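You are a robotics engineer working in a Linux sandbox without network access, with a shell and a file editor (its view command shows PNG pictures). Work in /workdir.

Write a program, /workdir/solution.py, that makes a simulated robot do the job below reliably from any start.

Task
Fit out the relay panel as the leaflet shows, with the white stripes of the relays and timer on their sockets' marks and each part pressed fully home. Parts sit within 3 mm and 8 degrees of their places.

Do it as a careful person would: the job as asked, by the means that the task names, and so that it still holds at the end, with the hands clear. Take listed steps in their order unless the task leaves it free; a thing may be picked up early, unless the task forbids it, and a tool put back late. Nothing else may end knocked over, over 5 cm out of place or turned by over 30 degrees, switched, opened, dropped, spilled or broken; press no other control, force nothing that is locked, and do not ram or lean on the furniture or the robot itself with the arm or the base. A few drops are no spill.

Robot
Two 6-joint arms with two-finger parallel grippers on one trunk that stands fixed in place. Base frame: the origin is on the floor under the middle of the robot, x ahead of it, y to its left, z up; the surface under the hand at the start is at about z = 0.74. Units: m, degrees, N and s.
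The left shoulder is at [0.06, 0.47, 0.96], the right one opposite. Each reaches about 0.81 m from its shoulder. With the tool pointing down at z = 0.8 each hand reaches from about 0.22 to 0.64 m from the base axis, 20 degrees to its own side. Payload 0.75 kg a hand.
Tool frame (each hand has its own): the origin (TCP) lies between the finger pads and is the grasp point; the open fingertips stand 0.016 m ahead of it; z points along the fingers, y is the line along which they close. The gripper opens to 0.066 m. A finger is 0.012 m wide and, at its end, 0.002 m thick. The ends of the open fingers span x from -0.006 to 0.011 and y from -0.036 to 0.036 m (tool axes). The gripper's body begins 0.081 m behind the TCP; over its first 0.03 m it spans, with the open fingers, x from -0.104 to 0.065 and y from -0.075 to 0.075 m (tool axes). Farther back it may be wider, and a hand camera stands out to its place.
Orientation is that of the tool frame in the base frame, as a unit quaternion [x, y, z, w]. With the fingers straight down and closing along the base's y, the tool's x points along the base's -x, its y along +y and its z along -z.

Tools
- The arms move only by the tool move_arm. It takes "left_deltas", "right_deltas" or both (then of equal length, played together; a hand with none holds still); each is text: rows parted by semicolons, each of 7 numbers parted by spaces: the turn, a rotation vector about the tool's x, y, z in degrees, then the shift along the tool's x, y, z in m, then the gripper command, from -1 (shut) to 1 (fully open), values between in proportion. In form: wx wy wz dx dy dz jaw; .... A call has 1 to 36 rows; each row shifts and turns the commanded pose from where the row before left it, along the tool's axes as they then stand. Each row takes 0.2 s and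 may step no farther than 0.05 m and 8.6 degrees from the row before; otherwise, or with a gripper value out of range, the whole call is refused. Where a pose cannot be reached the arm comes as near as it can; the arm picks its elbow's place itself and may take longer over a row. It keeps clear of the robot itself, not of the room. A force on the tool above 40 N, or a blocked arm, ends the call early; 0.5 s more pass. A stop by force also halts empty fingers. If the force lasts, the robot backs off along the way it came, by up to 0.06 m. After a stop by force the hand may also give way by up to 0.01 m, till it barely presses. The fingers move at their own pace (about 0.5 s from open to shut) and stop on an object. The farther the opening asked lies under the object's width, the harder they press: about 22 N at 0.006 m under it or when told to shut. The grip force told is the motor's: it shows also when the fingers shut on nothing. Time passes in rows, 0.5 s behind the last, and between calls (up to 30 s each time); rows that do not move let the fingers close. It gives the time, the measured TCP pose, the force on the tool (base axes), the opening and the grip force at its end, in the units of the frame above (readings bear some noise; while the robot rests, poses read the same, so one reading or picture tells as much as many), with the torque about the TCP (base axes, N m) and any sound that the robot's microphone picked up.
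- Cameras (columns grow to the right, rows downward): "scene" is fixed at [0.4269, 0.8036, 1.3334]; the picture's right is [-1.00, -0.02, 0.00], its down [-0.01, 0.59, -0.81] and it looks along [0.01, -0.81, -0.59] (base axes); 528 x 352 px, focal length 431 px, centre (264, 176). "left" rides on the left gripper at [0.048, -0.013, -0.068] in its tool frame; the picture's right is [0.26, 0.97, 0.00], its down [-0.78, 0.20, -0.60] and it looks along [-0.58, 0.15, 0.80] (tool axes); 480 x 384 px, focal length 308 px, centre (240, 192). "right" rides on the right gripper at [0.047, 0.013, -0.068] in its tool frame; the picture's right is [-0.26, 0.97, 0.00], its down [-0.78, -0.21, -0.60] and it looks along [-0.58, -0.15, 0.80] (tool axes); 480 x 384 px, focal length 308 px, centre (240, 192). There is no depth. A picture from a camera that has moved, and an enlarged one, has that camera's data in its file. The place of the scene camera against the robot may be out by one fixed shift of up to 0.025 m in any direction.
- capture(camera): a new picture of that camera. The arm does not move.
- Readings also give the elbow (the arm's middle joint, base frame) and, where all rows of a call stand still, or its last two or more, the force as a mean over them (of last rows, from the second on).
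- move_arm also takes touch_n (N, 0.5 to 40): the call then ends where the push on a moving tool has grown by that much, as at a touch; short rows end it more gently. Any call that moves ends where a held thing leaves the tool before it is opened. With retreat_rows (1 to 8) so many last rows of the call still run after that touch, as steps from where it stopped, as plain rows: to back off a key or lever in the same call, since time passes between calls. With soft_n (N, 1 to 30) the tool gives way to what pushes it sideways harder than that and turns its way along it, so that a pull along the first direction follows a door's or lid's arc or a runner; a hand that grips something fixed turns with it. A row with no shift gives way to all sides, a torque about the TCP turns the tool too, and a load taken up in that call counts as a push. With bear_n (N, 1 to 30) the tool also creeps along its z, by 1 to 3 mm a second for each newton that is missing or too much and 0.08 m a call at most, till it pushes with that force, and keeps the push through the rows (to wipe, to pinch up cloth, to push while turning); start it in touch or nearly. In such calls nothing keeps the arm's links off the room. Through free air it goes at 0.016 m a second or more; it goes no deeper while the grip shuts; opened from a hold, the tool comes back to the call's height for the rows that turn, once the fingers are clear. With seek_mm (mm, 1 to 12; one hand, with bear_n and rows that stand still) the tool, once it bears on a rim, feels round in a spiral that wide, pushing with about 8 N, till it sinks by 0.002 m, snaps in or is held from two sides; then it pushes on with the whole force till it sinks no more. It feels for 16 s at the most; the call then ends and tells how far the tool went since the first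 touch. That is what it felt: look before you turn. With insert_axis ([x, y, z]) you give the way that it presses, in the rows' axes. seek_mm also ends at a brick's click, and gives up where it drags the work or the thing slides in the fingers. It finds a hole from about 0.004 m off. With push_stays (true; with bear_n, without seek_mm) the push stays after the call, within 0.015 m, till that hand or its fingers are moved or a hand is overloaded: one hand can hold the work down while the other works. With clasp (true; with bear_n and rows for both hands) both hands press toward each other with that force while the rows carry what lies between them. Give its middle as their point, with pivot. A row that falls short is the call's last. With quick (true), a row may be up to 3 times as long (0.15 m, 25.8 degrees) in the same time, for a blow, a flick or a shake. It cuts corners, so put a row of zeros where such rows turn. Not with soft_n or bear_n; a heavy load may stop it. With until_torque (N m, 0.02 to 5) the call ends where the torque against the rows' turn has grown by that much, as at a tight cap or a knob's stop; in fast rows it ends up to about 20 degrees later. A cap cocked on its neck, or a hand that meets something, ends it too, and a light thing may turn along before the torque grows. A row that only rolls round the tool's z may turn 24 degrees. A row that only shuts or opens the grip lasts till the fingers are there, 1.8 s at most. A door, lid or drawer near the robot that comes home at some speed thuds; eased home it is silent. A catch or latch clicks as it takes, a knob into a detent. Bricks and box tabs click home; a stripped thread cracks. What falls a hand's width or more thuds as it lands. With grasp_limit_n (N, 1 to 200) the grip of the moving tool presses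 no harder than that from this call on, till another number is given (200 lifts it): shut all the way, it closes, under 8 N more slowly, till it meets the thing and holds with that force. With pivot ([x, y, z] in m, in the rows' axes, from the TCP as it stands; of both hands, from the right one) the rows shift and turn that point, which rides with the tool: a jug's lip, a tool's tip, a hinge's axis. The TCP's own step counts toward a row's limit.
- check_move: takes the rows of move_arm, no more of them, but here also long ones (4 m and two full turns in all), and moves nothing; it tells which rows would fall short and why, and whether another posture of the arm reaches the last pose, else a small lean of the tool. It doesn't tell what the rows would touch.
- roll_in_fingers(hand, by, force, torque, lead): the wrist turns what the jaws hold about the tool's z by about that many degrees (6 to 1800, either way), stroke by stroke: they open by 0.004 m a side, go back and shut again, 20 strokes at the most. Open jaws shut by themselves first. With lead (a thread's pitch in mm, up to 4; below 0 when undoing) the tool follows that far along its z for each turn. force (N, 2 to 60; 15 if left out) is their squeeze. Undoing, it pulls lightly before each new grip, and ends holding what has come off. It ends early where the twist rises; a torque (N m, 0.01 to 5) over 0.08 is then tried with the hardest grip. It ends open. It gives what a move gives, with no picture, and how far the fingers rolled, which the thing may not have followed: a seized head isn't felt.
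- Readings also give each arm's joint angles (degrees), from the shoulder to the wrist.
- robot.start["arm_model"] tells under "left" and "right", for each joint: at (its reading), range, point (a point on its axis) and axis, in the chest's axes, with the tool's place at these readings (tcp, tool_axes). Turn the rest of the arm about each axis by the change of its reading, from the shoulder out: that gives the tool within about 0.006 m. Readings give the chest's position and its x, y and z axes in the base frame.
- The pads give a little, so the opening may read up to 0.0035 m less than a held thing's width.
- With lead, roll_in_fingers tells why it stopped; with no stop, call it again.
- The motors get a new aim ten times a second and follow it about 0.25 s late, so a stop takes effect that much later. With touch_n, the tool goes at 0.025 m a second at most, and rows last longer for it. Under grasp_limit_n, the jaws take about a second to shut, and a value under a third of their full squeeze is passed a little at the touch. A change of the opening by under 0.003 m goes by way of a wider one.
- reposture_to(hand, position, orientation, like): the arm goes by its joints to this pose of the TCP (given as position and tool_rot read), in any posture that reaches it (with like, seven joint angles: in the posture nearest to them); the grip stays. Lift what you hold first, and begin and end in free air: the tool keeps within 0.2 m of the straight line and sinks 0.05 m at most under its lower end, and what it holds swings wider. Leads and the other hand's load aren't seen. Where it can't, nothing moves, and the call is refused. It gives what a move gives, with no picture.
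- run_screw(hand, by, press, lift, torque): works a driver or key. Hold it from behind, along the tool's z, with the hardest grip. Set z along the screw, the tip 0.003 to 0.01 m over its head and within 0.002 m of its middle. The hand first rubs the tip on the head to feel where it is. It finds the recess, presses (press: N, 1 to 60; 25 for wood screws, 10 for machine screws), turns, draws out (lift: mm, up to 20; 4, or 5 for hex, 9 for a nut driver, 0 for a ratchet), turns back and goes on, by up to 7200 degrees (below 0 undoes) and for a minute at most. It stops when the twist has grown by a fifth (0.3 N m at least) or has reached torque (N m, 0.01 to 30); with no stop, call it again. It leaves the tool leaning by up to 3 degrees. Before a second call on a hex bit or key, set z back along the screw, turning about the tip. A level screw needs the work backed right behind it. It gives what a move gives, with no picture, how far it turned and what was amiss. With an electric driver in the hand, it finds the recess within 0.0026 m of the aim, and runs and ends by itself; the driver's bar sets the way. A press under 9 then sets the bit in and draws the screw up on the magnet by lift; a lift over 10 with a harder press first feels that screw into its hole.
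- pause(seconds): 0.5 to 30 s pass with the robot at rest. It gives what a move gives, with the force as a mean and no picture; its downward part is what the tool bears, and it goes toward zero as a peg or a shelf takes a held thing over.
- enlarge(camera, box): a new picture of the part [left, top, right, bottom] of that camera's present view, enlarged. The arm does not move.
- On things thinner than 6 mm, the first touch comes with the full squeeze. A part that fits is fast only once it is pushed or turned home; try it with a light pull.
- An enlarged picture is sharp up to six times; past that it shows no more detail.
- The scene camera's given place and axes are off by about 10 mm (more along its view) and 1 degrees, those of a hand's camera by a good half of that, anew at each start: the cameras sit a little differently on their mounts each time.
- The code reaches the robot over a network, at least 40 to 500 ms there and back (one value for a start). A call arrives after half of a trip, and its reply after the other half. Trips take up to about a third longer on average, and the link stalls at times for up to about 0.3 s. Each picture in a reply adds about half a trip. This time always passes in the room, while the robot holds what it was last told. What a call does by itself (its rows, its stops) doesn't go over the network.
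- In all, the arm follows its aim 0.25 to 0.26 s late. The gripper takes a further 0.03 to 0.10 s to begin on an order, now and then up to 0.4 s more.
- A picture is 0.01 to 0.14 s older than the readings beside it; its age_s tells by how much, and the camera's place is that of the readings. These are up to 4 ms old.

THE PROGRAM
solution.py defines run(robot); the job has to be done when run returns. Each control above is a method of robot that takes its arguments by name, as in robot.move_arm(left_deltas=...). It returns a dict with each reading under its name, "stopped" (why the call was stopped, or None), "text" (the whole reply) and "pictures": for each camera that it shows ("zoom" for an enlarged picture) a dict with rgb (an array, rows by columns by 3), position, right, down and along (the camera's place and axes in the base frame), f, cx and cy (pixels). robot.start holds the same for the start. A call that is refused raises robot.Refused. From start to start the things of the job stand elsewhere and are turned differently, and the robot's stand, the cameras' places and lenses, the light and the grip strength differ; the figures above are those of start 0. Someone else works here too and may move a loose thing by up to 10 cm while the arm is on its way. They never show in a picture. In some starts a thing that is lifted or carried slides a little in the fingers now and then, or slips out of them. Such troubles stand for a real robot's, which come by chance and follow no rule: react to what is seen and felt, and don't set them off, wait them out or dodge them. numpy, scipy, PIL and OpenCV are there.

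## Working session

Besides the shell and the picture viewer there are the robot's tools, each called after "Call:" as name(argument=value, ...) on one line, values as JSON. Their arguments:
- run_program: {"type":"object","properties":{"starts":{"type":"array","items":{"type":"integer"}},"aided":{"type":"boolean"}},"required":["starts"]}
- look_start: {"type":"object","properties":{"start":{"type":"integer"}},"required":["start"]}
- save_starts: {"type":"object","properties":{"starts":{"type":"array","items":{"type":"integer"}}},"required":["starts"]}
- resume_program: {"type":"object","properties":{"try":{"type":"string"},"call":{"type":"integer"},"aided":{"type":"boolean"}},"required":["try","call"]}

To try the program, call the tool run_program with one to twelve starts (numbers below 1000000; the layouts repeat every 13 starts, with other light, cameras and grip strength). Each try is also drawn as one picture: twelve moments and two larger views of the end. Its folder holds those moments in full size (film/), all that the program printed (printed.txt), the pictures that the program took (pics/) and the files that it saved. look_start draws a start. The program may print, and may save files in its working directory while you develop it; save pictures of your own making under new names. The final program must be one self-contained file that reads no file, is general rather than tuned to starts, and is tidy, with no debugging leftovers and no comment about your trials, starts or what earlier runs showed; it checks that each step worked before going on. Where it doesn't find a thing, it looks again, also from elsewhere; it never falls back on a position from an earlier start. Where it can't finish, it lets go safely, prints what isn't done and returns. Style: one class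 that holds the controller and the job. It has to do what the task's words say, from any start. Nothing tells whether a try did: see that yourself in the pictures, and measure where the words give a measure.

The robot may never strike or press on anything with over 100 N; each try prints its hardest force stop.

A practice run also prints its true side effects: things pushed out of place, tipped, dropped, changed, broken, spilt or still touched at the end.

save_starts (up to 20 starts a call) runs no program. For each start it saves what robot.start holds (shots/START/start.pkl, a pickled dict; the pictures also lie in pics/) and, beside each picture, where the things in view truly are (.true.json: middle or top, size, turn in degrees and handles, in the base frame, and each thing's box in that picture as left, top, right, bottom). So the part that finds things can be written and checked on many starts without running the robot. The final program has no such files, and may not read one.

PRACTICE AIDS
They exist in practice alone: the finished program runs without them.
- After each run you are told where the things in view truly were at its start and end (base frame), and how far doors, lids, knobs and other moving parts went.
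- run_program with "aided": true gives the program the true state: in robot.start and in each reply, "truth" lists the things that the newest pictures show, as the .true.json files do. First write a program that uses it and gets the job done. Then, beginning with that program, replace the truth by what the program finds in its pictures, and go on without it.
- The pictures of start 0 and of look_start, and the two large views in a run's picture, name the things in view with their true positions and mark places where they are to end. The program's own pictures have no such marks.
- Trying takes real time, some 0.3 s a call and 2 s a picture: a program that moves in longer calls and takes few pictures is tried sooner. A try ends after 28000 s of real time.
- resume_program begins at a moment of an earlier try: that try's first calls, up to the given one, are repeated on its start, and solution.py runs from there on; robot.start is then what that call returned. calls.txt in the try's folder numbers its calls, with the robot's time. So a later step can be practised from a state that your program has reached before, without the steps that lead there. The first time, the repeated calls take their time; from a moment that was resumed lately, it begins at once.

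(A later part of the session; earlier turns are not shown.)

View /workdir/view/a.png

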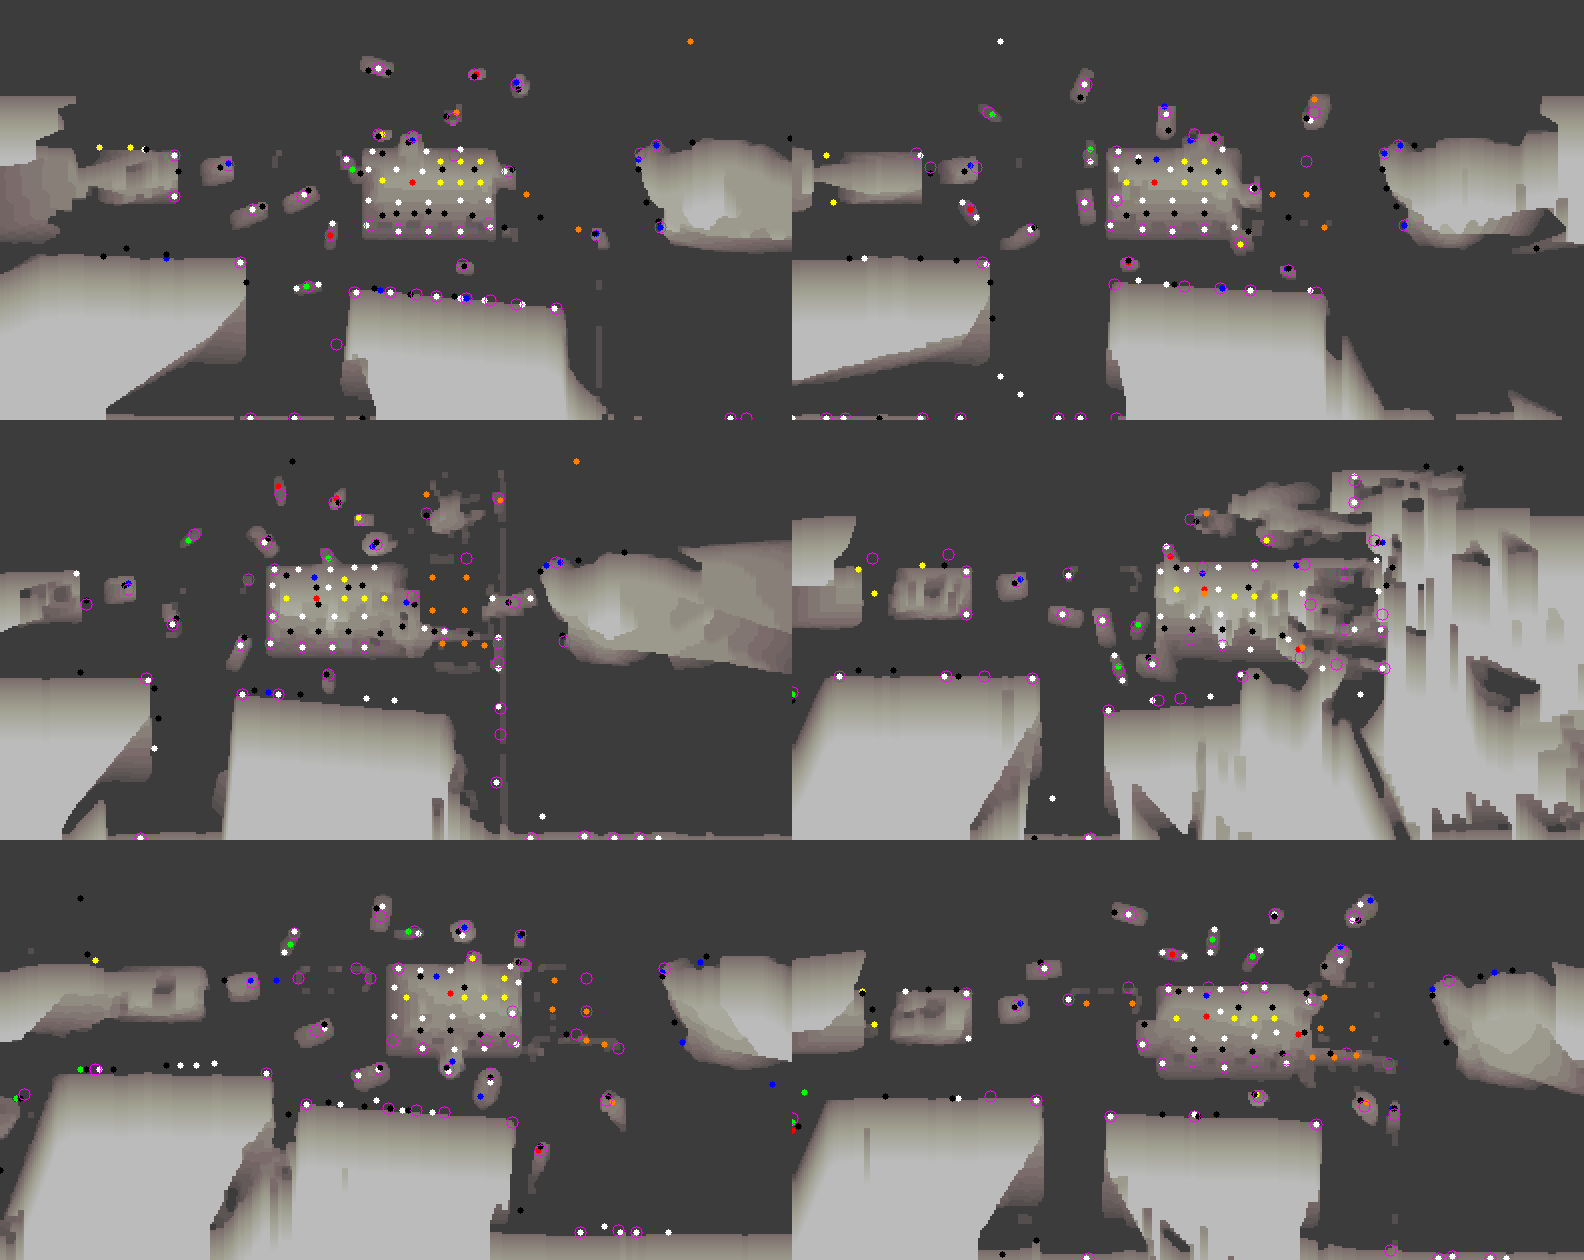

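```bash
cd /workdir && ls -la . src dev && wc -l src/*.py
```

```text
.:
total 84
drwxr-xr-x  9 agent agent  4096 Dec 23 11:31 .
drwxr-xr-x 22 root  root   4096 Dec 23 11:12 ..
drwxr-xr-x  4 agent agent  4096 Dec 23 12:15 dev
drwxr-xr-x  2 agent agent  4096 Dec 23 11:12 pics
drwxr-xr-x 24 agent agent  4096 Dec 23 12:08 runs
drwxr-xr-x 15 agent agent  4096 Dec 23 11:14 shots
-rw-r--r--  1 agent agent 44900 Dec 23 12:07 solution.py
drwxr-xr-x  2 agent agent  4096 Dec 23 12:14 src
drwxr-xr-x  3 agent agent  4096 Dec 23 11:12 start0
drwxr-xr-x  2 agent agent  4096 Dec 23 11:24 view

dev:
total 173196
drwxr-xr-x 4 agent agent      4096 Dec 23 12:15 .
drwxr-xr-x 9 agent agent      4096 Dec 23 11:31 ..
drwxr-xr-x 2 agent agent      4096 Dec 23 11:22 __pycache__
-rw-r--r-- 1 agent agent       296 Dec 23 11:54 build.py
-rw-r--r-- 1 agent agent      2616 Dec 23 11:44 carve.py
-rw-r--r-- 1 agent agent      4143 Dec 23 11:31 edge0.py
-rw-r--r-- 1 agent agent      2441 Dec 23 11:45 fitfinger.py
-rw-r--r-- 1 agent agent      2297 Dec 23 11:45 fitfinger2.py
-rw-r--r-- 1 agent agent      3737 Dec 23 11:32 fitpanel.py
-rw-r--r-- 1 agent agent      3539 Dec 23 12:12 fitparts.py
-rw-r--r-- 1 agent agent      1302 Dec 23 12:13 fitstation.py
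-rw-r--r-- 1 agent agent      1951 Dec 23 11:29 kfit.py
-rw-r--r-- 1 agent agent       696 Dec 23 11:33 kfit2.py
-rw-r--r-- 1 agent agent      5359 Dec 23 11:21 kin.py
-rw-r--r-- 1 agent agent     42222 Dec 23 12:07 lib.py
-rw-r--r-- 1 agent agent       395 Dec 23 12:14 mk_survey.py
-rw-r--r-- 1 agent agent       614 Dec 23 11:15 mont.py
-rw-r--r-- 1 agent agent      1416 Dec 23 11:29 ortho.py
-rw-r--r-- 1 agent agent      8899 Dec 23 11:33 panel.pkl
-rw-r--r-- 1 agent agent       741 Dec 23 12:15 rep.py
-rw-r--r-- 1 agent agent     45164 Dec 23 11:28 sfm.pkl
-rw-r--r-- 1 agent agent      3567 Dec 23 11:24 sfm.py
-rw-r--r-- 1 agent agent     46216 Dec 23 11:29 sfm2.pkl
-rw-r--r-- 1 agent agent       730 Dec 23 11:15 surv.py
-rw-r--r-- 1 agent agent 177054050 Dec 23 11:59 survey.pkl
drwxr-xr-x 2 agent agent      4096 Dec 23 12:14 sv
-rw-r--r-- 1 agent agent      3654 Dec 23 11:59 t_cal.py
-rw-r--r-- 1 agent agent       762 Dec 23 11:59 t_ortho.py
-rw-r--r-- 1 agent agent      1251 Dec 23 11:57 t_panel.py
-rw-r--r-- 1 agent agent       603 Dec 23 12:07 t_sag.py
-rw-r--r-- 1 agent agent       225 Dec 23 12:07 t_show.py
-rw-r--r-- 1 agent agent       949 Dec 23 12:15 t_votes.py
-rw-r--r-- 1 agent agent      2531 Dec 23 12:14 u.py
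-rw-r--r-- 1 agent agent      1424 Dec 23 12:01 x_base.py
-rw-r--r-- 1 agent agent      1513 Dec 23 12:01 x_close.py
-rw-r--r-- 1 agent agent      1200 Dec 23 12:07 x_fine.py
-rw-r--r-- 1 agent agent       524 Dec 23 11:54 x_survey.py

src:
total 72
drwxr-xr-x 2 agent agent  4096 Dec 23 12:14 .
drwxr-xr-x 9 agent agent  4096 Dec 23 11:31 ..
-rw-r--r-- 1 agent agent  8188 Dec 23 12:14 a_geom.py
-rw-r--r-- 1 agent agent  5339 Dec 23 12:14 b_models.py
-rw-r--r-- 1 agent agent 11264 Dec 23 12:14 c_vision.py
-rw-r--r-- 1 agent agent  7772 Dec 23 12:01 d_arm.py
-rw-r--r-- 1 agent agent  9418 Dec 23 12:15 e_find.py
-rw-r--r-- 1 agent agent  1944 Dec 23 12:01 e_plan.py
-rw-r--r-- 1 agent agent 10194 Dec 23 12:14 g_control.py
  197 src/a_geom.py
  108 src/b_models.py
  207 src/c_vision.py
  162 src/d_arm.py
  166 src/e_find.py
   37 src/e_plan.py
  202 src/g_control.py
 1079 total
```

```bash
cd /workdir && cat src/a_geom.py src/b_models.py
```

```text
"""Fits out the relay panel: fuses, fuse covers, link plugs, then relays and timer.

Things are found by fitting simple solid models to the hand cameras' pictures.
The panel itself serves as the target on which the arms are calibrated.
Lengths are in metres, but the models are written in millimetres.
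"""
import functools

import cv2
import numpy as np
from scipy.spatial.transform import Rotation

MM = 0.001
TABLE = 0.74
UP = np.array([0.0, 0.0, 1.0])


# ---------------------------------------------------------------- poses

def pose(rot=np.eye(3), at=(0, 0, 0)):
    """4 x 4 pose; takes stacks of rotations and places as well."""
    rot, at = np.asarray(rot, float), np.asarray(at, float)
    out = np.zeros(np.broadcast_shapes(rot.shape[:-2], at.shape[:-1]) + (4, 4))
    out[..., :3, :3], out[..., :3, 3], out[..., 3, 3] = rot, at, 1
    return out


def shift(x=0.0, y=0.0, z=0.0):
    return pose(at=np.stack(np.broadcast_arrays(x, y, z), -1))


def spin(vector):
    vector = np.asarray(vector, float)
    return Rotation.from_rotvec(vector.reshape(-1, 3)).as_matrix().reshape(vector.shape + (3,))


def turn(axis, degrees):
    angle = np.radians(degrees)
    a, b = {"x": (1, 2), "y": (2, 0), "z": (0, 1)}[axis]
    out = np.tile(np.eye(4), np.shape(angle) + (1, 1))
    out[..., a, a] = out[..., b, b] = np.cos(angle)
    out[..., b, a], out[..., a, b] = np.sin(angle), -np.sin(angle)
    return out


def rotvec(rot):
    return Rotation.from_matrix(rot[..., :3, :3]).as_rotvec()


def inverse(frame):
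    rot = np.swapaxes(frame[..., :3, :3], -1, -2)
    return pose(rot, -(rot @ frame[..., :3, 3:])[..., 0])


def apply(frame, points):
    return points @ np.swapaxes(frame[..., :3, :3], -1, -2) + frame[..., None, :3, 3]


def combined(*stacks):
    """Every product of one pose from each stack."""
    return functools.reduce(lambda a, b: (a.reshape(-1, 1, 4, 4) @ b).reshape(-1, 4, 4), stacks)


def nudge(step):
    """The small motion given by a shift and a rotation vector."""
    return pose(spin(step[..., 3:]), step[..., :3])


def offset(a, b):
    """The step that nudges pose a into pose b, in a's axes."""
    between = inverse(a) @ b
    return np.concatenate([between[..., :3, 3], rotvec(between)], -1)


def carried(frame):
    """Matrix that rewrites a nudge in the frame's axes as one in its parent's."""
    rot = frame[:3, :3]
    return np.block([[rot, np.cross(frame[:3, 3], rot.T).T], [np.zeros((3, 3)), rot]])


def norm(vectors):
    return np.sqrt(np.einsum("...i,...i->...", vectors, vectors))


def unit(vectors):
    return vectors / np.maximum(norm(vectors), 1e-12)[..., None]


def stiffness(mm, degrees):
    """Information matrix of a pose known to so many millimetres and degrees."""
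    return np.diag(np.r_[np.broadcast_to(mm, 3) * MM, np.radians(np.broadcast_to(degrees, 3))] ** -2.0)


# ---------------------------------------------------------------- solid models

def prism(outline, z0, z1, colour, frame=np.eye(4)):
    """Convex solid: the rings of corners at its two ends, and its colour."""
    rings = [np.c_[outline, np.full(len(outline), z)] * MM for z in (z0, z1)]
    return apply(frame, np.array(rings)), colour


def block(x, y, long, wide, z0, z1, colour, radius=0.0):
    steps = (0, 45, 90) if radius else (0,)
    outline = [(x + sx * (long / 2 - radius) + radius * np.cos(np.radians(90 * k + a)),
                y + sy * (wide / 2 - radius) + radius * np.sin(np.radians(90 * k + a)))
               for k, (sx, sy) in enumerate(((1, 1), (-1, 1), (-1, -1), (1, -1))) for a in steps]
    return prism(outline, z0, z1, colour)


def rod(x, y, radius, z0, z1, colour, frame=np.eye(4), sides=16):
    angles = np.arange(sides) * 2 * np.pi / sides
    return prism(np.c_[x + radius * np.cos(angles), y + radius * np.sin(angles)], z0, z1, colour, frame)


def facets(rings):
    """Normals of a solid's sides and two ends, and a point on each."""
    low, high = rings
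    sides = unit(np.cross(np.roll(low, -1, 0) - high, np.roll(high, -1, 0) - low))
    ends = [unit(np.cross(ring, np.roll(ring, -1, 0)).sum(0)) for ring in (low[::-1], high)]
    return np.vstack([sides, ends]), np.vstack([low, low[:1], high[:1]])


def edges_of(rings):
    """Both ends of each edge and the normals of the two faces that meet in it.

    A solid thinner than 0.3 mm is a print on a surface: it has its outline only.
    """
    low, high = rings
    normals = facets(rings)[0]
    sides, bottom, top = normals[:-2], normals[[-2] * len(low)], normals[[-1] * len(low)]
    if norm(high[0] - low[0]) < 0.3 * MM:
        return np.stack([high, np.roll(high, -1, 0), top, top], 1)
    return np.concatenate([np.stack([high, np.roll(high, -1, 0), top, sides], 1),
                           np.stack([low, np.roll(low, -1, 0), bottom, sides], 1),
                           np.stack([low, high, sides, np.roll(sides, 1, 0)], 1)])


def make_model(solids, spacing):
    """Samples the edges and faces of the solids about every `spacing` mm."""
    spacing *= MM
    random = np.random.default_rng(0)
    edges = np.concatenate([edges_of(rings) for rings, _ in solids])
    lengths = norm(edges[:, 1] - edges[:, 0])
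    ends = np.cumsum(lengths)
    along = np.arange(spacing / 2, ends[-1], spacing)
    index = np.searchsorted(ends, along)
    share = (ends[index] - along) / lengths[index]
    a, b, first, second = edges[index].transpose(1, 0, 2)
    bend = (first * second).sum(1)
    spots, spot_normals, colours, hulls = [], [], [], []
    for rings, colour in solids:
        low, high = rings
        normals, anchors = facets(rings)
        if norm(high[0] - low[0]) >= 0.3 * MM or len(low) == 4:
            middle = rings.mean((0, 1))
            hulls.append((normals, (normals * anchors).sum(1), middle, norm(rings - middle).max()))
        faces = [np.array([low[k - 1], low[k], high[k], high[k - 1]]) for k in np.roll(range(len(low)), -1)]
        for face, normal in zip(faces + [low, high], normals):
            for p, q in zip(face[1:-1] - face[0], face[2:] - face[0]):
                count = int(norm(np.cross(p, q)) / 2 / (2 * spacing) ** 2 + random.random())
                mix = (random.random(2) + np.arange(count)[:, None] * [0.7549, 0.5698]) % 1
                mix = np.where(mix.sum(1, keepdims=True) > 1, 1 - mix, mix)
                spots += list(face[0] + mix @ [p, q])
                spot_normals += [normal] * count
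                colours += [colour] * count
    spots, spot_normals, colours = np.array(spots), np.array(spot_normals), np.array(colours)
    bare = np.all([((spots + spot_normals * 1e-4) @ hull[0].T > hull[1]).any(1) for hull in hulls], 0)
    corners = np.concatenate([rings.reshape(-1, 3) for rings, _ in solids])
    return {"points": b + (a - b) * share[:, None], "tangents": unit(b - a), "normals": np.array([first, second]),
            "crease": (bend < 0.5) | (bend > 0.9999), "hulls": hulls, "corners": corners,
            "index": index, "share": share,
            "spots": spots[bare], "spot_normals": spot_normals[bare], "colours": colours[bare]}


def hidden(model, eye, points, skin=-0.05 * MM):
    """Which of the points the model hides from the eye; all in the model's frame."""
    out = np.zeros(len(points), bool)
    rays = eye - points
    towards = unit(rays)
    for normals, levels, middle, radius in model["hulls"]:
        distance = max(norm(eye - middle), radius)
        near = np.flatnonzero(towards @ (eye - middle) >= np.sqrt(distance ** 2 - radius ** 2))
        rate = normals @ rays[near].T
        when = ((levels + skin)[:, None] - normals @ points[near].T) / np.where(np.abs(rate) < 1e-9, 1e-9, rate)
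        out[near] |= np.where(rate > -1e-9, when, 1).min(0) > np.where(rate <= -1e-9, when, 0).max(0)
    return out


def outlined(model, eye):
    """Which edge points would show from the eye if nothing stood in front of them."""
    first, second = ((normal * (eye - model["points"])).sum(-1) > 0 for normal in model["normals"])
    return (first ^ second) | (first & second & model["crease"])


def visible_edges(model, eye):
    index = np.flatnonzero(outlined(model, eye))
    return index[~hidden(model, eye, model["points"][index])]


# ---------------------------------------------------------------- the things of the job
# The panel's x points away from the robot. A part's frame is that of its seat on the panel.

ALONG_X = turn("y", 90)
FUSE_SEATS = [(-42, 102), (-42, 62), (-42, 22)]
PLUG_SEATS = {"red": (-18, -36), "yellow": (-18, -96), "blue": (-62, -36), "black": (-62, -96)}
RELAY_SEATS = [(50, 93), (50, 31), (50, -31), (50, -93)]
RELAY_RESTS = [(x, y) for x in (-61, 5) for y in (202, 268)]
PLUG_RESTS = [(80, y) for y in (174, 218, 262, 306)]
HOLDER_TOP = 17


def panel_solids():
    solids = [block(0, 0, 176, 262, 0, 6.8, "white", 3)]
    solids += [rod(81 * a, 124 * b, 3.4, 6.8, 8, "steel") for a in (-1, 1) for b in (-1, 1)]
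    for x, y in RELAY_SEATS:
        solids += [block(x, y, 58, 46.2, 7, 15, "black"), block(x, y, 34.6, 33, 15, 24.2, "black", 1.5),
                   block(x - 14.7, y, 5.9, 7.7, 24.2, 24.4, "white"), rod(x, y, 4.1, 24.2, 24.3, "black")]
        for side in (-1, 1):
            solids += [block(x + side * 23.1, y + end, 11.7, 1.6, 15, 18.5, "black") for end in (-22.4, 22.4)]
            solids += [rod(x + side * 23.2, y + 11.13 * (k - 1.5), 2.9, 17.1, 17.2, "steel") for k in range(4)]
    for x, y in FUSE_SEATS:
        solids.append(block(x, y, 71.6, 35.7, 7, 17, "black"))
        for side in (-1, 1):
            solids += [block(x + side * 21, y, 8.9, 13.9, 17, 21.7, "brass"),
                       block(x + side * 27.9, y, 1.9, 11.8, 17, 33.8, "black")]
            solids += [block(x + side * 21, y + jaw, 8.9, 3.1, 17, 34.2, "brass") for jaw in (-9.3, 9.3)]
    for colour, (x, y) in PLUG_SEATS.items():
        solids.append(block(x, y, 19.8, 39.8, 7, 24.6, colour, 2))
        for pin in (-9.5, 9.5):
            solids += [rod(x, y + pin, 3.3, 24.9, 25, "brass"), rod(x, y + pin, 1.95, 25, 25.1, "black")]
    return solids


def holder_solids():
    """The wooden holders that are screwed down beside the panel."""
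    solids = [block(-28, 235, 124, 124, 0, HOLDER_TOP, "wood"), block(80, 240, 44, 164, 0, HOLDER_TOP, "wood"),
              block(-60, -240, 44, 128, 0, 6.3, "wood")]
    solids += [rod(x, y, 11.8, HOLDER_TOP, HOLDER_TOP + 0.1, "clear") for x, y in RELAY_RESTS]
    solids += [block(x, y, 25.6, 5.6, HOLDER_TOP, HOLDER_TOP + 0.1, "black") for x, y in PLUG_RESTS]
    return solids + [block(-60 + x, -240 + y + side, 6.4, 2, 6.3, 12, "wood")
                     for x in (-18, 18) for y in (-46, 0, 46) for side in (-9, 9)]


def fuse_solids(colour):
    return [rod(0, 0, 6.85, -15.6, 15.6, colour, ALONG_X), rod(0, 0, 7.18, 15.6, 25.35, "steel", ALONG_X),
            rod(0, 0, 7.18, -25.35, -15.6, "steel", ALONG_X)]


def cover_solids(colour):
    return [block(0, 0, 64, 27.9, 0, 23.3, colour), block(0, 0, 30, 12, 23.3, 35.3, colour, 2.5),
            block(0, 0, 30, 12, 35.3, 35.4, "white", 2.5)]


def plug_solids(colour):
    return [block(0, 0, 13, 31, 0, 22.1, colour, 2.5),
            block(0, 0, 1.6, 19, 22.1, 22.2, "black" if colour == "yellow" else "white"),
            rod(0, -9.5, 1.9, -15.3, 0, "steel", sides=8), rod(0, 9.5, 1.9, -15.3, 0, "steel", sides=8)]


def relay_solids(colour):
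    """A relay, or with a grey case the timer. The pins come last."""
    stripe = np.array([(0.3, -3.55), (50.8, -3.55), (50.8, 3.55), (0.3, 3.55)])
    solids = [block(0, 0, 32.8, 32.8, 0, 5.1, "black", 2),
              block(0, 0, 32.7, 32.7, 5.1, 49.2, "clear" if colour == "blue" else colour, 1.5),
              block(0, 0, 32.8, 32.8, 49.2, 50.8, colour, 1.5), block(-12.2, 0, 9.3, 7.1, 50.8, 51, "white"),
              prism(stripe, 16.6, 16.8, "steel", turn("y", -90)), rod(0, 0, 3.85, -12.8, 0, "black", sides=8)]
    if colour == "grey":
        solids.append(rod(3.8, 0, 9.2, 50.8, 55, "black"))
    return solids + [rod(8.6 * np.cos(angle), 8.6 * np.sin(angle), 1.35, -10.8, 0, "steel", sides=6)
                     for angle in np.radians(np.arange(22.5, 360, 45))]


def finger_solids(opening):
    """The tapering ends of the two fingers and then their shafts, in the tool's frame."""
    def ring(x0, x1, y0, y1, z):
        return [(x0, y0, z), (x1, y0, z), (x1, y1, z), (x0, y1, z)]

    rings = np.array([ring(-29, 28, 4.3, 29, -50), ring(-17.8, 16.7, 4.3, 21.2, -28), ring(-2, 8, 0, 1.75, 16)])
    rings = rings * MM + [0, opening / 2, 0]
    return [(piece, "black") for pair in (rings[1:], rings[:2]) for piece in (pair, pair[:, ::-1] * [1, -1, 1])]


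STATION = panel_solids() + holder_solids()
SHAPES = {"fuse": fuse_solids, "cover": cover_solids, "plug": plug_solids, "relay": relay_solids}


@functools.cache
def rough_panel():
    model = make_model(panel_solids(), 9)
    open_above = ~hidden(model, 9 * UP, model["spots"] + model["spot_normals"] * 1e-4)
    return {**model, **{name: model[name][open_above] for name in ("spots", "spot_normals", "colours")}}


@functools.cache
def kind_of(shape, colour):
    """What is known of one kind of part."""
    solids = SHAPES[shape](colour)
    fine = make_model(solids, 1.2)
    return {"shape": shape, "colour": colour, "solids": solids, "fine": fine,
            "rough": make_model(solids[:-8] if shape == "relay" else solids, 3),
            "middle": (fine["corners"].min(0) + fine["corners"].max(0)) / 2}


def middle_of(part):
    return apply(part["pose"], part["kind"]["middle"][None])[0]
```

```bash
cd /workdir && cat src/c_vision.py
```

```text
# ---------------------------------------------------------------- pictures

LOOK_DOWN = np.diag([1.0, -1.0, -1.0])
DIRECTIONS = 8


def camera_of(picture):
    left, _, right = np.linalg.svd(np.array([picture["right"], picture["down"], picture["along"]]).T)
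    return pose(left @ right, picture["position"])


def make_view(picture, camera):
    """A picture with its camera's pose; `free` marks the pixels that show the room."""
    rgb = np.ascontiguousarray(picture["rgb"], np.uint8)
    return {"rgb": rgb, "camera": camera, "f": picture["f"], "free": np.ones(rgb.shape[:2], np.uint8),
            "centre": np.array([picture["cx"], picture["cy"]]) - 0.5}


def lens(view):
    return np.array([[view["f"], 0, view["centre"][0]], [0, view["f"], view["centre"][1]], [0, 0, 1]])


def project(view, seen):
    """Pixels of points given in the camera's frame."""
    return seen[..., :2] / np.maximum(seen[..., 2:], 1e-3) * view["f"] + view["centre"]


def pixels(view, points):
    return project(view, apply(inverse(view["camera"]), points))


def lookup(image, at):
    """The image's values at the pixels; zero outside it."""
    column, row = np.moveaxis(np.rint(at).astype(int), -1, 0)
    rows, columns = image.shape[:2]
    values = image[row.clip(0, rows - 1), column.clip(0, columns - 1)]
    values[(row < 0) | (row >= rows) | (column < 0) | (column >= columns)] = 0
    return values


def silhouette(view, solids, frame, grow=0):
    mask = np.zeros_like(view["free"])
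    to_camera = inverse(view["camera"]) @ frame
    for rings, _ in solids:
        at = project(view, apply(to_camera, rings.reshape(-1, 3))).clip(-3e4, 3e4)
        hull = cv2.convexHull(np.rint(at).astype(np.int32))
        cv2.fillConvexPoly(mask, hull, 1)
        if grow:
            cv2.polylines(mask, [hull], True, 1, 2 * int(grow))
    return mask


def without(view, mask):
    return {**view, "free": view["free"] & (mask == 0)}


def rectify(view, site, half, pixel):
    """The view as if its camera looked straight down, cut to a square round the site."""
    count = int(half / pixel)
    eye = view["camera"][:3, 3]
    seen = LOOK_DOWN @ (site - eye)
    out = {"camera": pose(LOOK_DOWN, eye), "f": seen[2] / pixel, "centre": count - seen[:2] / pixel}
    warp = lens(out) @ LOOK_DOWN @ view["camera"][:3, :3] @ np.linalg.inv(lens(view))
    smooth = cv2.GaussianBlur(view["rgb"], (0, 0), 0.4 * pixel * view["f"] / norm(seen))
    out["rgb"] = cv2.warpPerspective(smooth, warp, (2 * count + 1,) * 2, borderMode=cv2.BORDER_REPLICATE)
    out["free"] = cv2.warpPerspective(view["free"], warp, (2 * count + 1,) * 2, flags=cv2.INTER_NEAREST)
    return out


def ramp(value, low, high):
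    return np.clip((value - low) / (high - low), 0, 1)


def likeness(rgb):
    """How much each pixel looks like each of the colours that the models name, from 0 to 1."""
    hsv = cv2.cvtColor(rgb.reshape(-1, 1, 3).astype(np.float32), cv2.COLOR_RGB2HSV).reshape(rgb.shape)
    hue, depth, light = np.moveaxis(hsv, -1, 0)
    depth = depth * light / (light + 12)

    def tint(middle, width, pale, deep):
        return ramp(np.abs((hue - middle + 180) % 360 - 180), width + 6, width) * ramp(depth, pale, deep)

    mat = tint(152, 22, 0.08, 0.14) * ramp(depth, 0.46, 0.38)
    plain = ramp(depth, 0.3, 0.18) * (1 - mat)
    return {"red": tint(357, 11, 0.2, 0.35), "orange": tint(21, 8, 0.35, 0.6), "yellow": tint(50, 7, 0.35, 0.5),
            "green": tint(138, 16, 0.33, 0.45), "blue": tint(221, 11, 0.2, 0.35), "mat": mat,
            "wood": tint(35, 12, 0.15, 0.22), "brass": tint(45, 12, 0.2, 0.35), "clear": 0.5 * (1 - mat),
            "black": ramp(light, 110, 70) * ramp(depth * light, 35, 22) * (1 - mat * ramp(light, 35, 55)),
            "white": plain * ramp(light, 100, 190), "grey": plain * ramp(light, 40, 65), "steel": 0.8 * plain}


def edge_maps(view):
    """For each direction, how surely an edge of that direction runs near each pixel."""
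    image = view["rgb"].astype(np.float32)
    dx, dy = (cv2.Sobel(image, -1, *order, scale=0.125) for order in ((1, 0), (0, 1)))
    xx, yy, xy = (dx * dx).sum(2), (dy * dy).sum(2), (dx * dy).sum(2)
    contrast = (xx + yy) / (image.mean(2) + 40) ** 2
    strength = contrast / (contrast + 0.1 ** 2) * np.minimum(contrast / cv2.dilate(contrast + 1e-9, None) * 1.5, 1)
    angle = np.arctan2(2 * xy, xx - yy)
    maps = [strength * ramp(np.cos(angle - 2 * np.pi * k / DIRECTIONS), 0.5, 0.95) for k in range(DIRECTIONS)]
    maps = np.array([cv2.GaussianBlur(cv2.dilate(one, None), (0, 0), 0.9) for one in maps])
    return maps - cv2.blur(maps.mean(0), (9, 9)) - 0.1


def search(model, frames, views, site, reach, pixel, stride=2):
    """Tries each of the poses at every level shift up to `reach`; gives the scores and the best shifted poses."""
    span = norm(apply(frames, model["corners"][::3]) - site).max()
    steps = np.arange(-int(reach / pixel / stride), int(reach / pixel / stride) + 1) * stride
    across, down = (grid.ravel() for grid in np.meshgrid(steps, steps))
    names, colours = np.unique(model["colours"], return_inverse=True)
    total = np.zeros((len(frames), len(across)), np.float32)
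    for view in views:
        view = rectify(view, site, reach + 1.4 * span, pixel)
        like, size = likeness(view["rgb"]), len(view["rgb"])
        cues = (np.concatenate([edge_maps(view), [like[name] - 0.35 for name in names]]) * view["free"]).ravel()
        to_camera = inverse(view["camera"]) @ frames
        eyes = inverse(to_camera)[:, None, :3, 3]
        at = project(view, apply(to_camera, model["points"]))
        run = project(view, apply(to_camera, model["points"] + pixel * model["tangents"])) - at
        direction = np.rint(np.arctan2(run[..., 0], -run[..., 1]) / np.pi * DIRECTIONS).astype(int) % DIRECTIONS
        facing = (unit(eyes - model["spots"]) * model["spot_normals"]).sum(-1).clip(0)
        weights = np.hstack([outlined(model, eyes) * norm(run).clip(0, 1), facing]).astype(np.float32)
        channel = np.hstack([direction, np.broadcast_to(DIRECTIONS + colours, facing.shape)])
        at = np.hstack([at, project(view, apply(to_camera, model["spots"]))])
        at = np.rint(at).astype(int).clip(steps[-1], size - 1 - steps[-1])
        index = (channel * size + at[..., 1]) * size + at[..., 0]
        for score, weight, place in zip(total, weights, index):
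            score += weight[weight > 0] @ cues[place[weight > 0, None] + down * size + across]
    best = total.argmax(1)
    return total.max(1), shift(across[best] * pixel, -down[best] * pixel) @ frames


def find_edges(model, frame, view, reach):
    """For each visible point on the model's edges, the three strongest picture edges across it."""
    to_camera = inverse(view["camera"]) @ frame
    index = visible_edges(model, inverse(to_camera)[:3, 3])
    seen = apply(to_camera, model["points"][index])
    at = project(view, seen)
    run = project(view, seen + model["tangents"][index] @ to_camera[:3, :3].T * 1e-4) - at
    keep = (seen[:, 2] > 0.02) & (lookup(view["free"], at) > 0) & (norm(run) * seen[:, 2] > 0.25e-4 * view["f"])
    if not keep.any():
        return None
    index, at, run = index[keep], at[keep], unit(run[keep])
    normal = run[:, ::-1] * [1, -1]
    steps = np.arange(-reach - 1.5, reach + 1.6, 0.5)
    line = (at[:, None] + steps[:, None] * normal[:, None]).astype(np.float32)
    profile = sum(cv2.remap(view["rgb"], line + (k * run[:, None]).astype(np.float32), None, cv2.INTER_LINEAR,
                            borderMode=cv2.BORDER_REPLICATE).astype(np.float32) for k in (-1.5, -0.5, 0.5, 1.5))
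    profile = cv2.GaussianBlur(profile / 4, (5, 1), 1.0)
    slope = norm(profile[:, 2:] - profile[:, :-2])
    before, here, after = slope[:, :-2], slope[:, 1:-1], slope[:, 2:]
    contrast = np.where((here > before) & (here >= after), here / (profile[:, 2:-2].mean(2) + 40), 0)
    place = steps[2:-2] + 0.25 * (after - before) / np.maximum(2 * here - before - after, 1e-6)
    order = np.argsort(-contrast, 1)[:, :3]
    contrast, place = np.take_along_axis(contrast, order, 1), np.take_along_axis(place, order, 1).clip(-99, 99)
    return {"index": index, "normal": normal, "level": (at * normal).sum(1)[:, None] + place,
            "weight": contrast ** 2 / (contrast ** 2 + 0.1 ** 2) * np.sqrt(contrast / (contrast[:, :1] + 1e-9))}


def misfit(model, frame, view, edges, blur):
    """How far each edge point is off in pixels, its weight, and how a nudge of the model moves it."""
    to_camera, points, normal = inverse(view["camera"]) @ frame, model["points"][edges["index"]], edges["normal"]
    seen = apply(to_camera, points)
    off = edges["level"] - (project(view, seen) * normal).sum(1)[:, None]
    weight = edges["weight"] * np.exp(-0.5 * (off / blur) ** 2)
    support = weight.sum(1)
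    rate = np.c_[normal, -(normal * seen[:, :2]).sum(1) / seen[:, 2]] * view["f"] / seen[:, 2:] @ to_camera[:3, :3]
    return (weight * off).sum(1) / (support + 1e-12), support / (support + 0.15), np.c_[rate, np.cross(points, rate)]


def refine(model, frame, views, blurs, prior, anchor=None):
    """Fits the model's edges to the views, from coarse to fine; `blurs` are in millimetres.

    Gives the pose, the information that the views hold on it, and the share of the edges that were found.
    """
    anchor = frame if anchor is None else anchor
    for blur in blurs:
        widths = [max(blur * MM * view["f"] / norm(view["camera"][:3, 3] - frame[:3, 3]), 0.6) for view in views]
        found = [find_edges(model, frame, view, 2.5 * width) for view, width in zip(views, widths)]
        for _ in range(4):
            information, pull, weights = np.zeros((6, 6)), -prior @ offset(anchor, frame), [np.zeros(3)]
            for view, edges, width in zip(views, found, widths):
                if edges:
                    off, weight, rate = misfit(model, frame, view, edges, width)
                    information += rate.T * weight @ rate / width ** 2
                    pull += rate.T @ (weight * off) / width ** 2
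                    weights.append(weight)
            frame = frame @ nudge(np.linalg.solve(information + prior, pull))
    return frame, information, np.concatenate(weights).mean()


def find_mount(view, opening):
    """Where a hand's camera truly sits on its tool, from the outline of the open fingers."""
    model = make_model(finger_solids(opening)[:2], 0.7)
    model["crease"][:] = False
    model["normals"][:, model["points"][:, 2] < -0.022] = 0
    index = visible_edges(model, view["camera"][:3, 3])
    points, outward = model["points"][index], unit(model["normals"].sum(0)[index]) * 0.8 * MM
    light = ramp(cv2.GaussianBlur(view["rgb"].max(2).astype(np.float32), (0, 0), 1.0), 30, 100)
    moves = np.stack(np.meshgrid(*[np.linspace(-22, 22, 41) * MM] * 3), -1).reshape(41, -1, 1, 3)
    contrast = np.array([(lookup(light, pixels(view, (points + outward)[::3] + move))
                          - lookup(light, pixels(view, (points - outward)[::3] + move))).sum(1) for move in moves])
    start = pose(at=moves.reshape(-1, 3)[contrast.argmax()])
    fingers, _, support = refine(model, start, [view], (1, 0.5, 0.25, 0.2), stiffness(5, 0.4), np.eye(4))
    return inverse(fingers) @ view["camera"], support
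```

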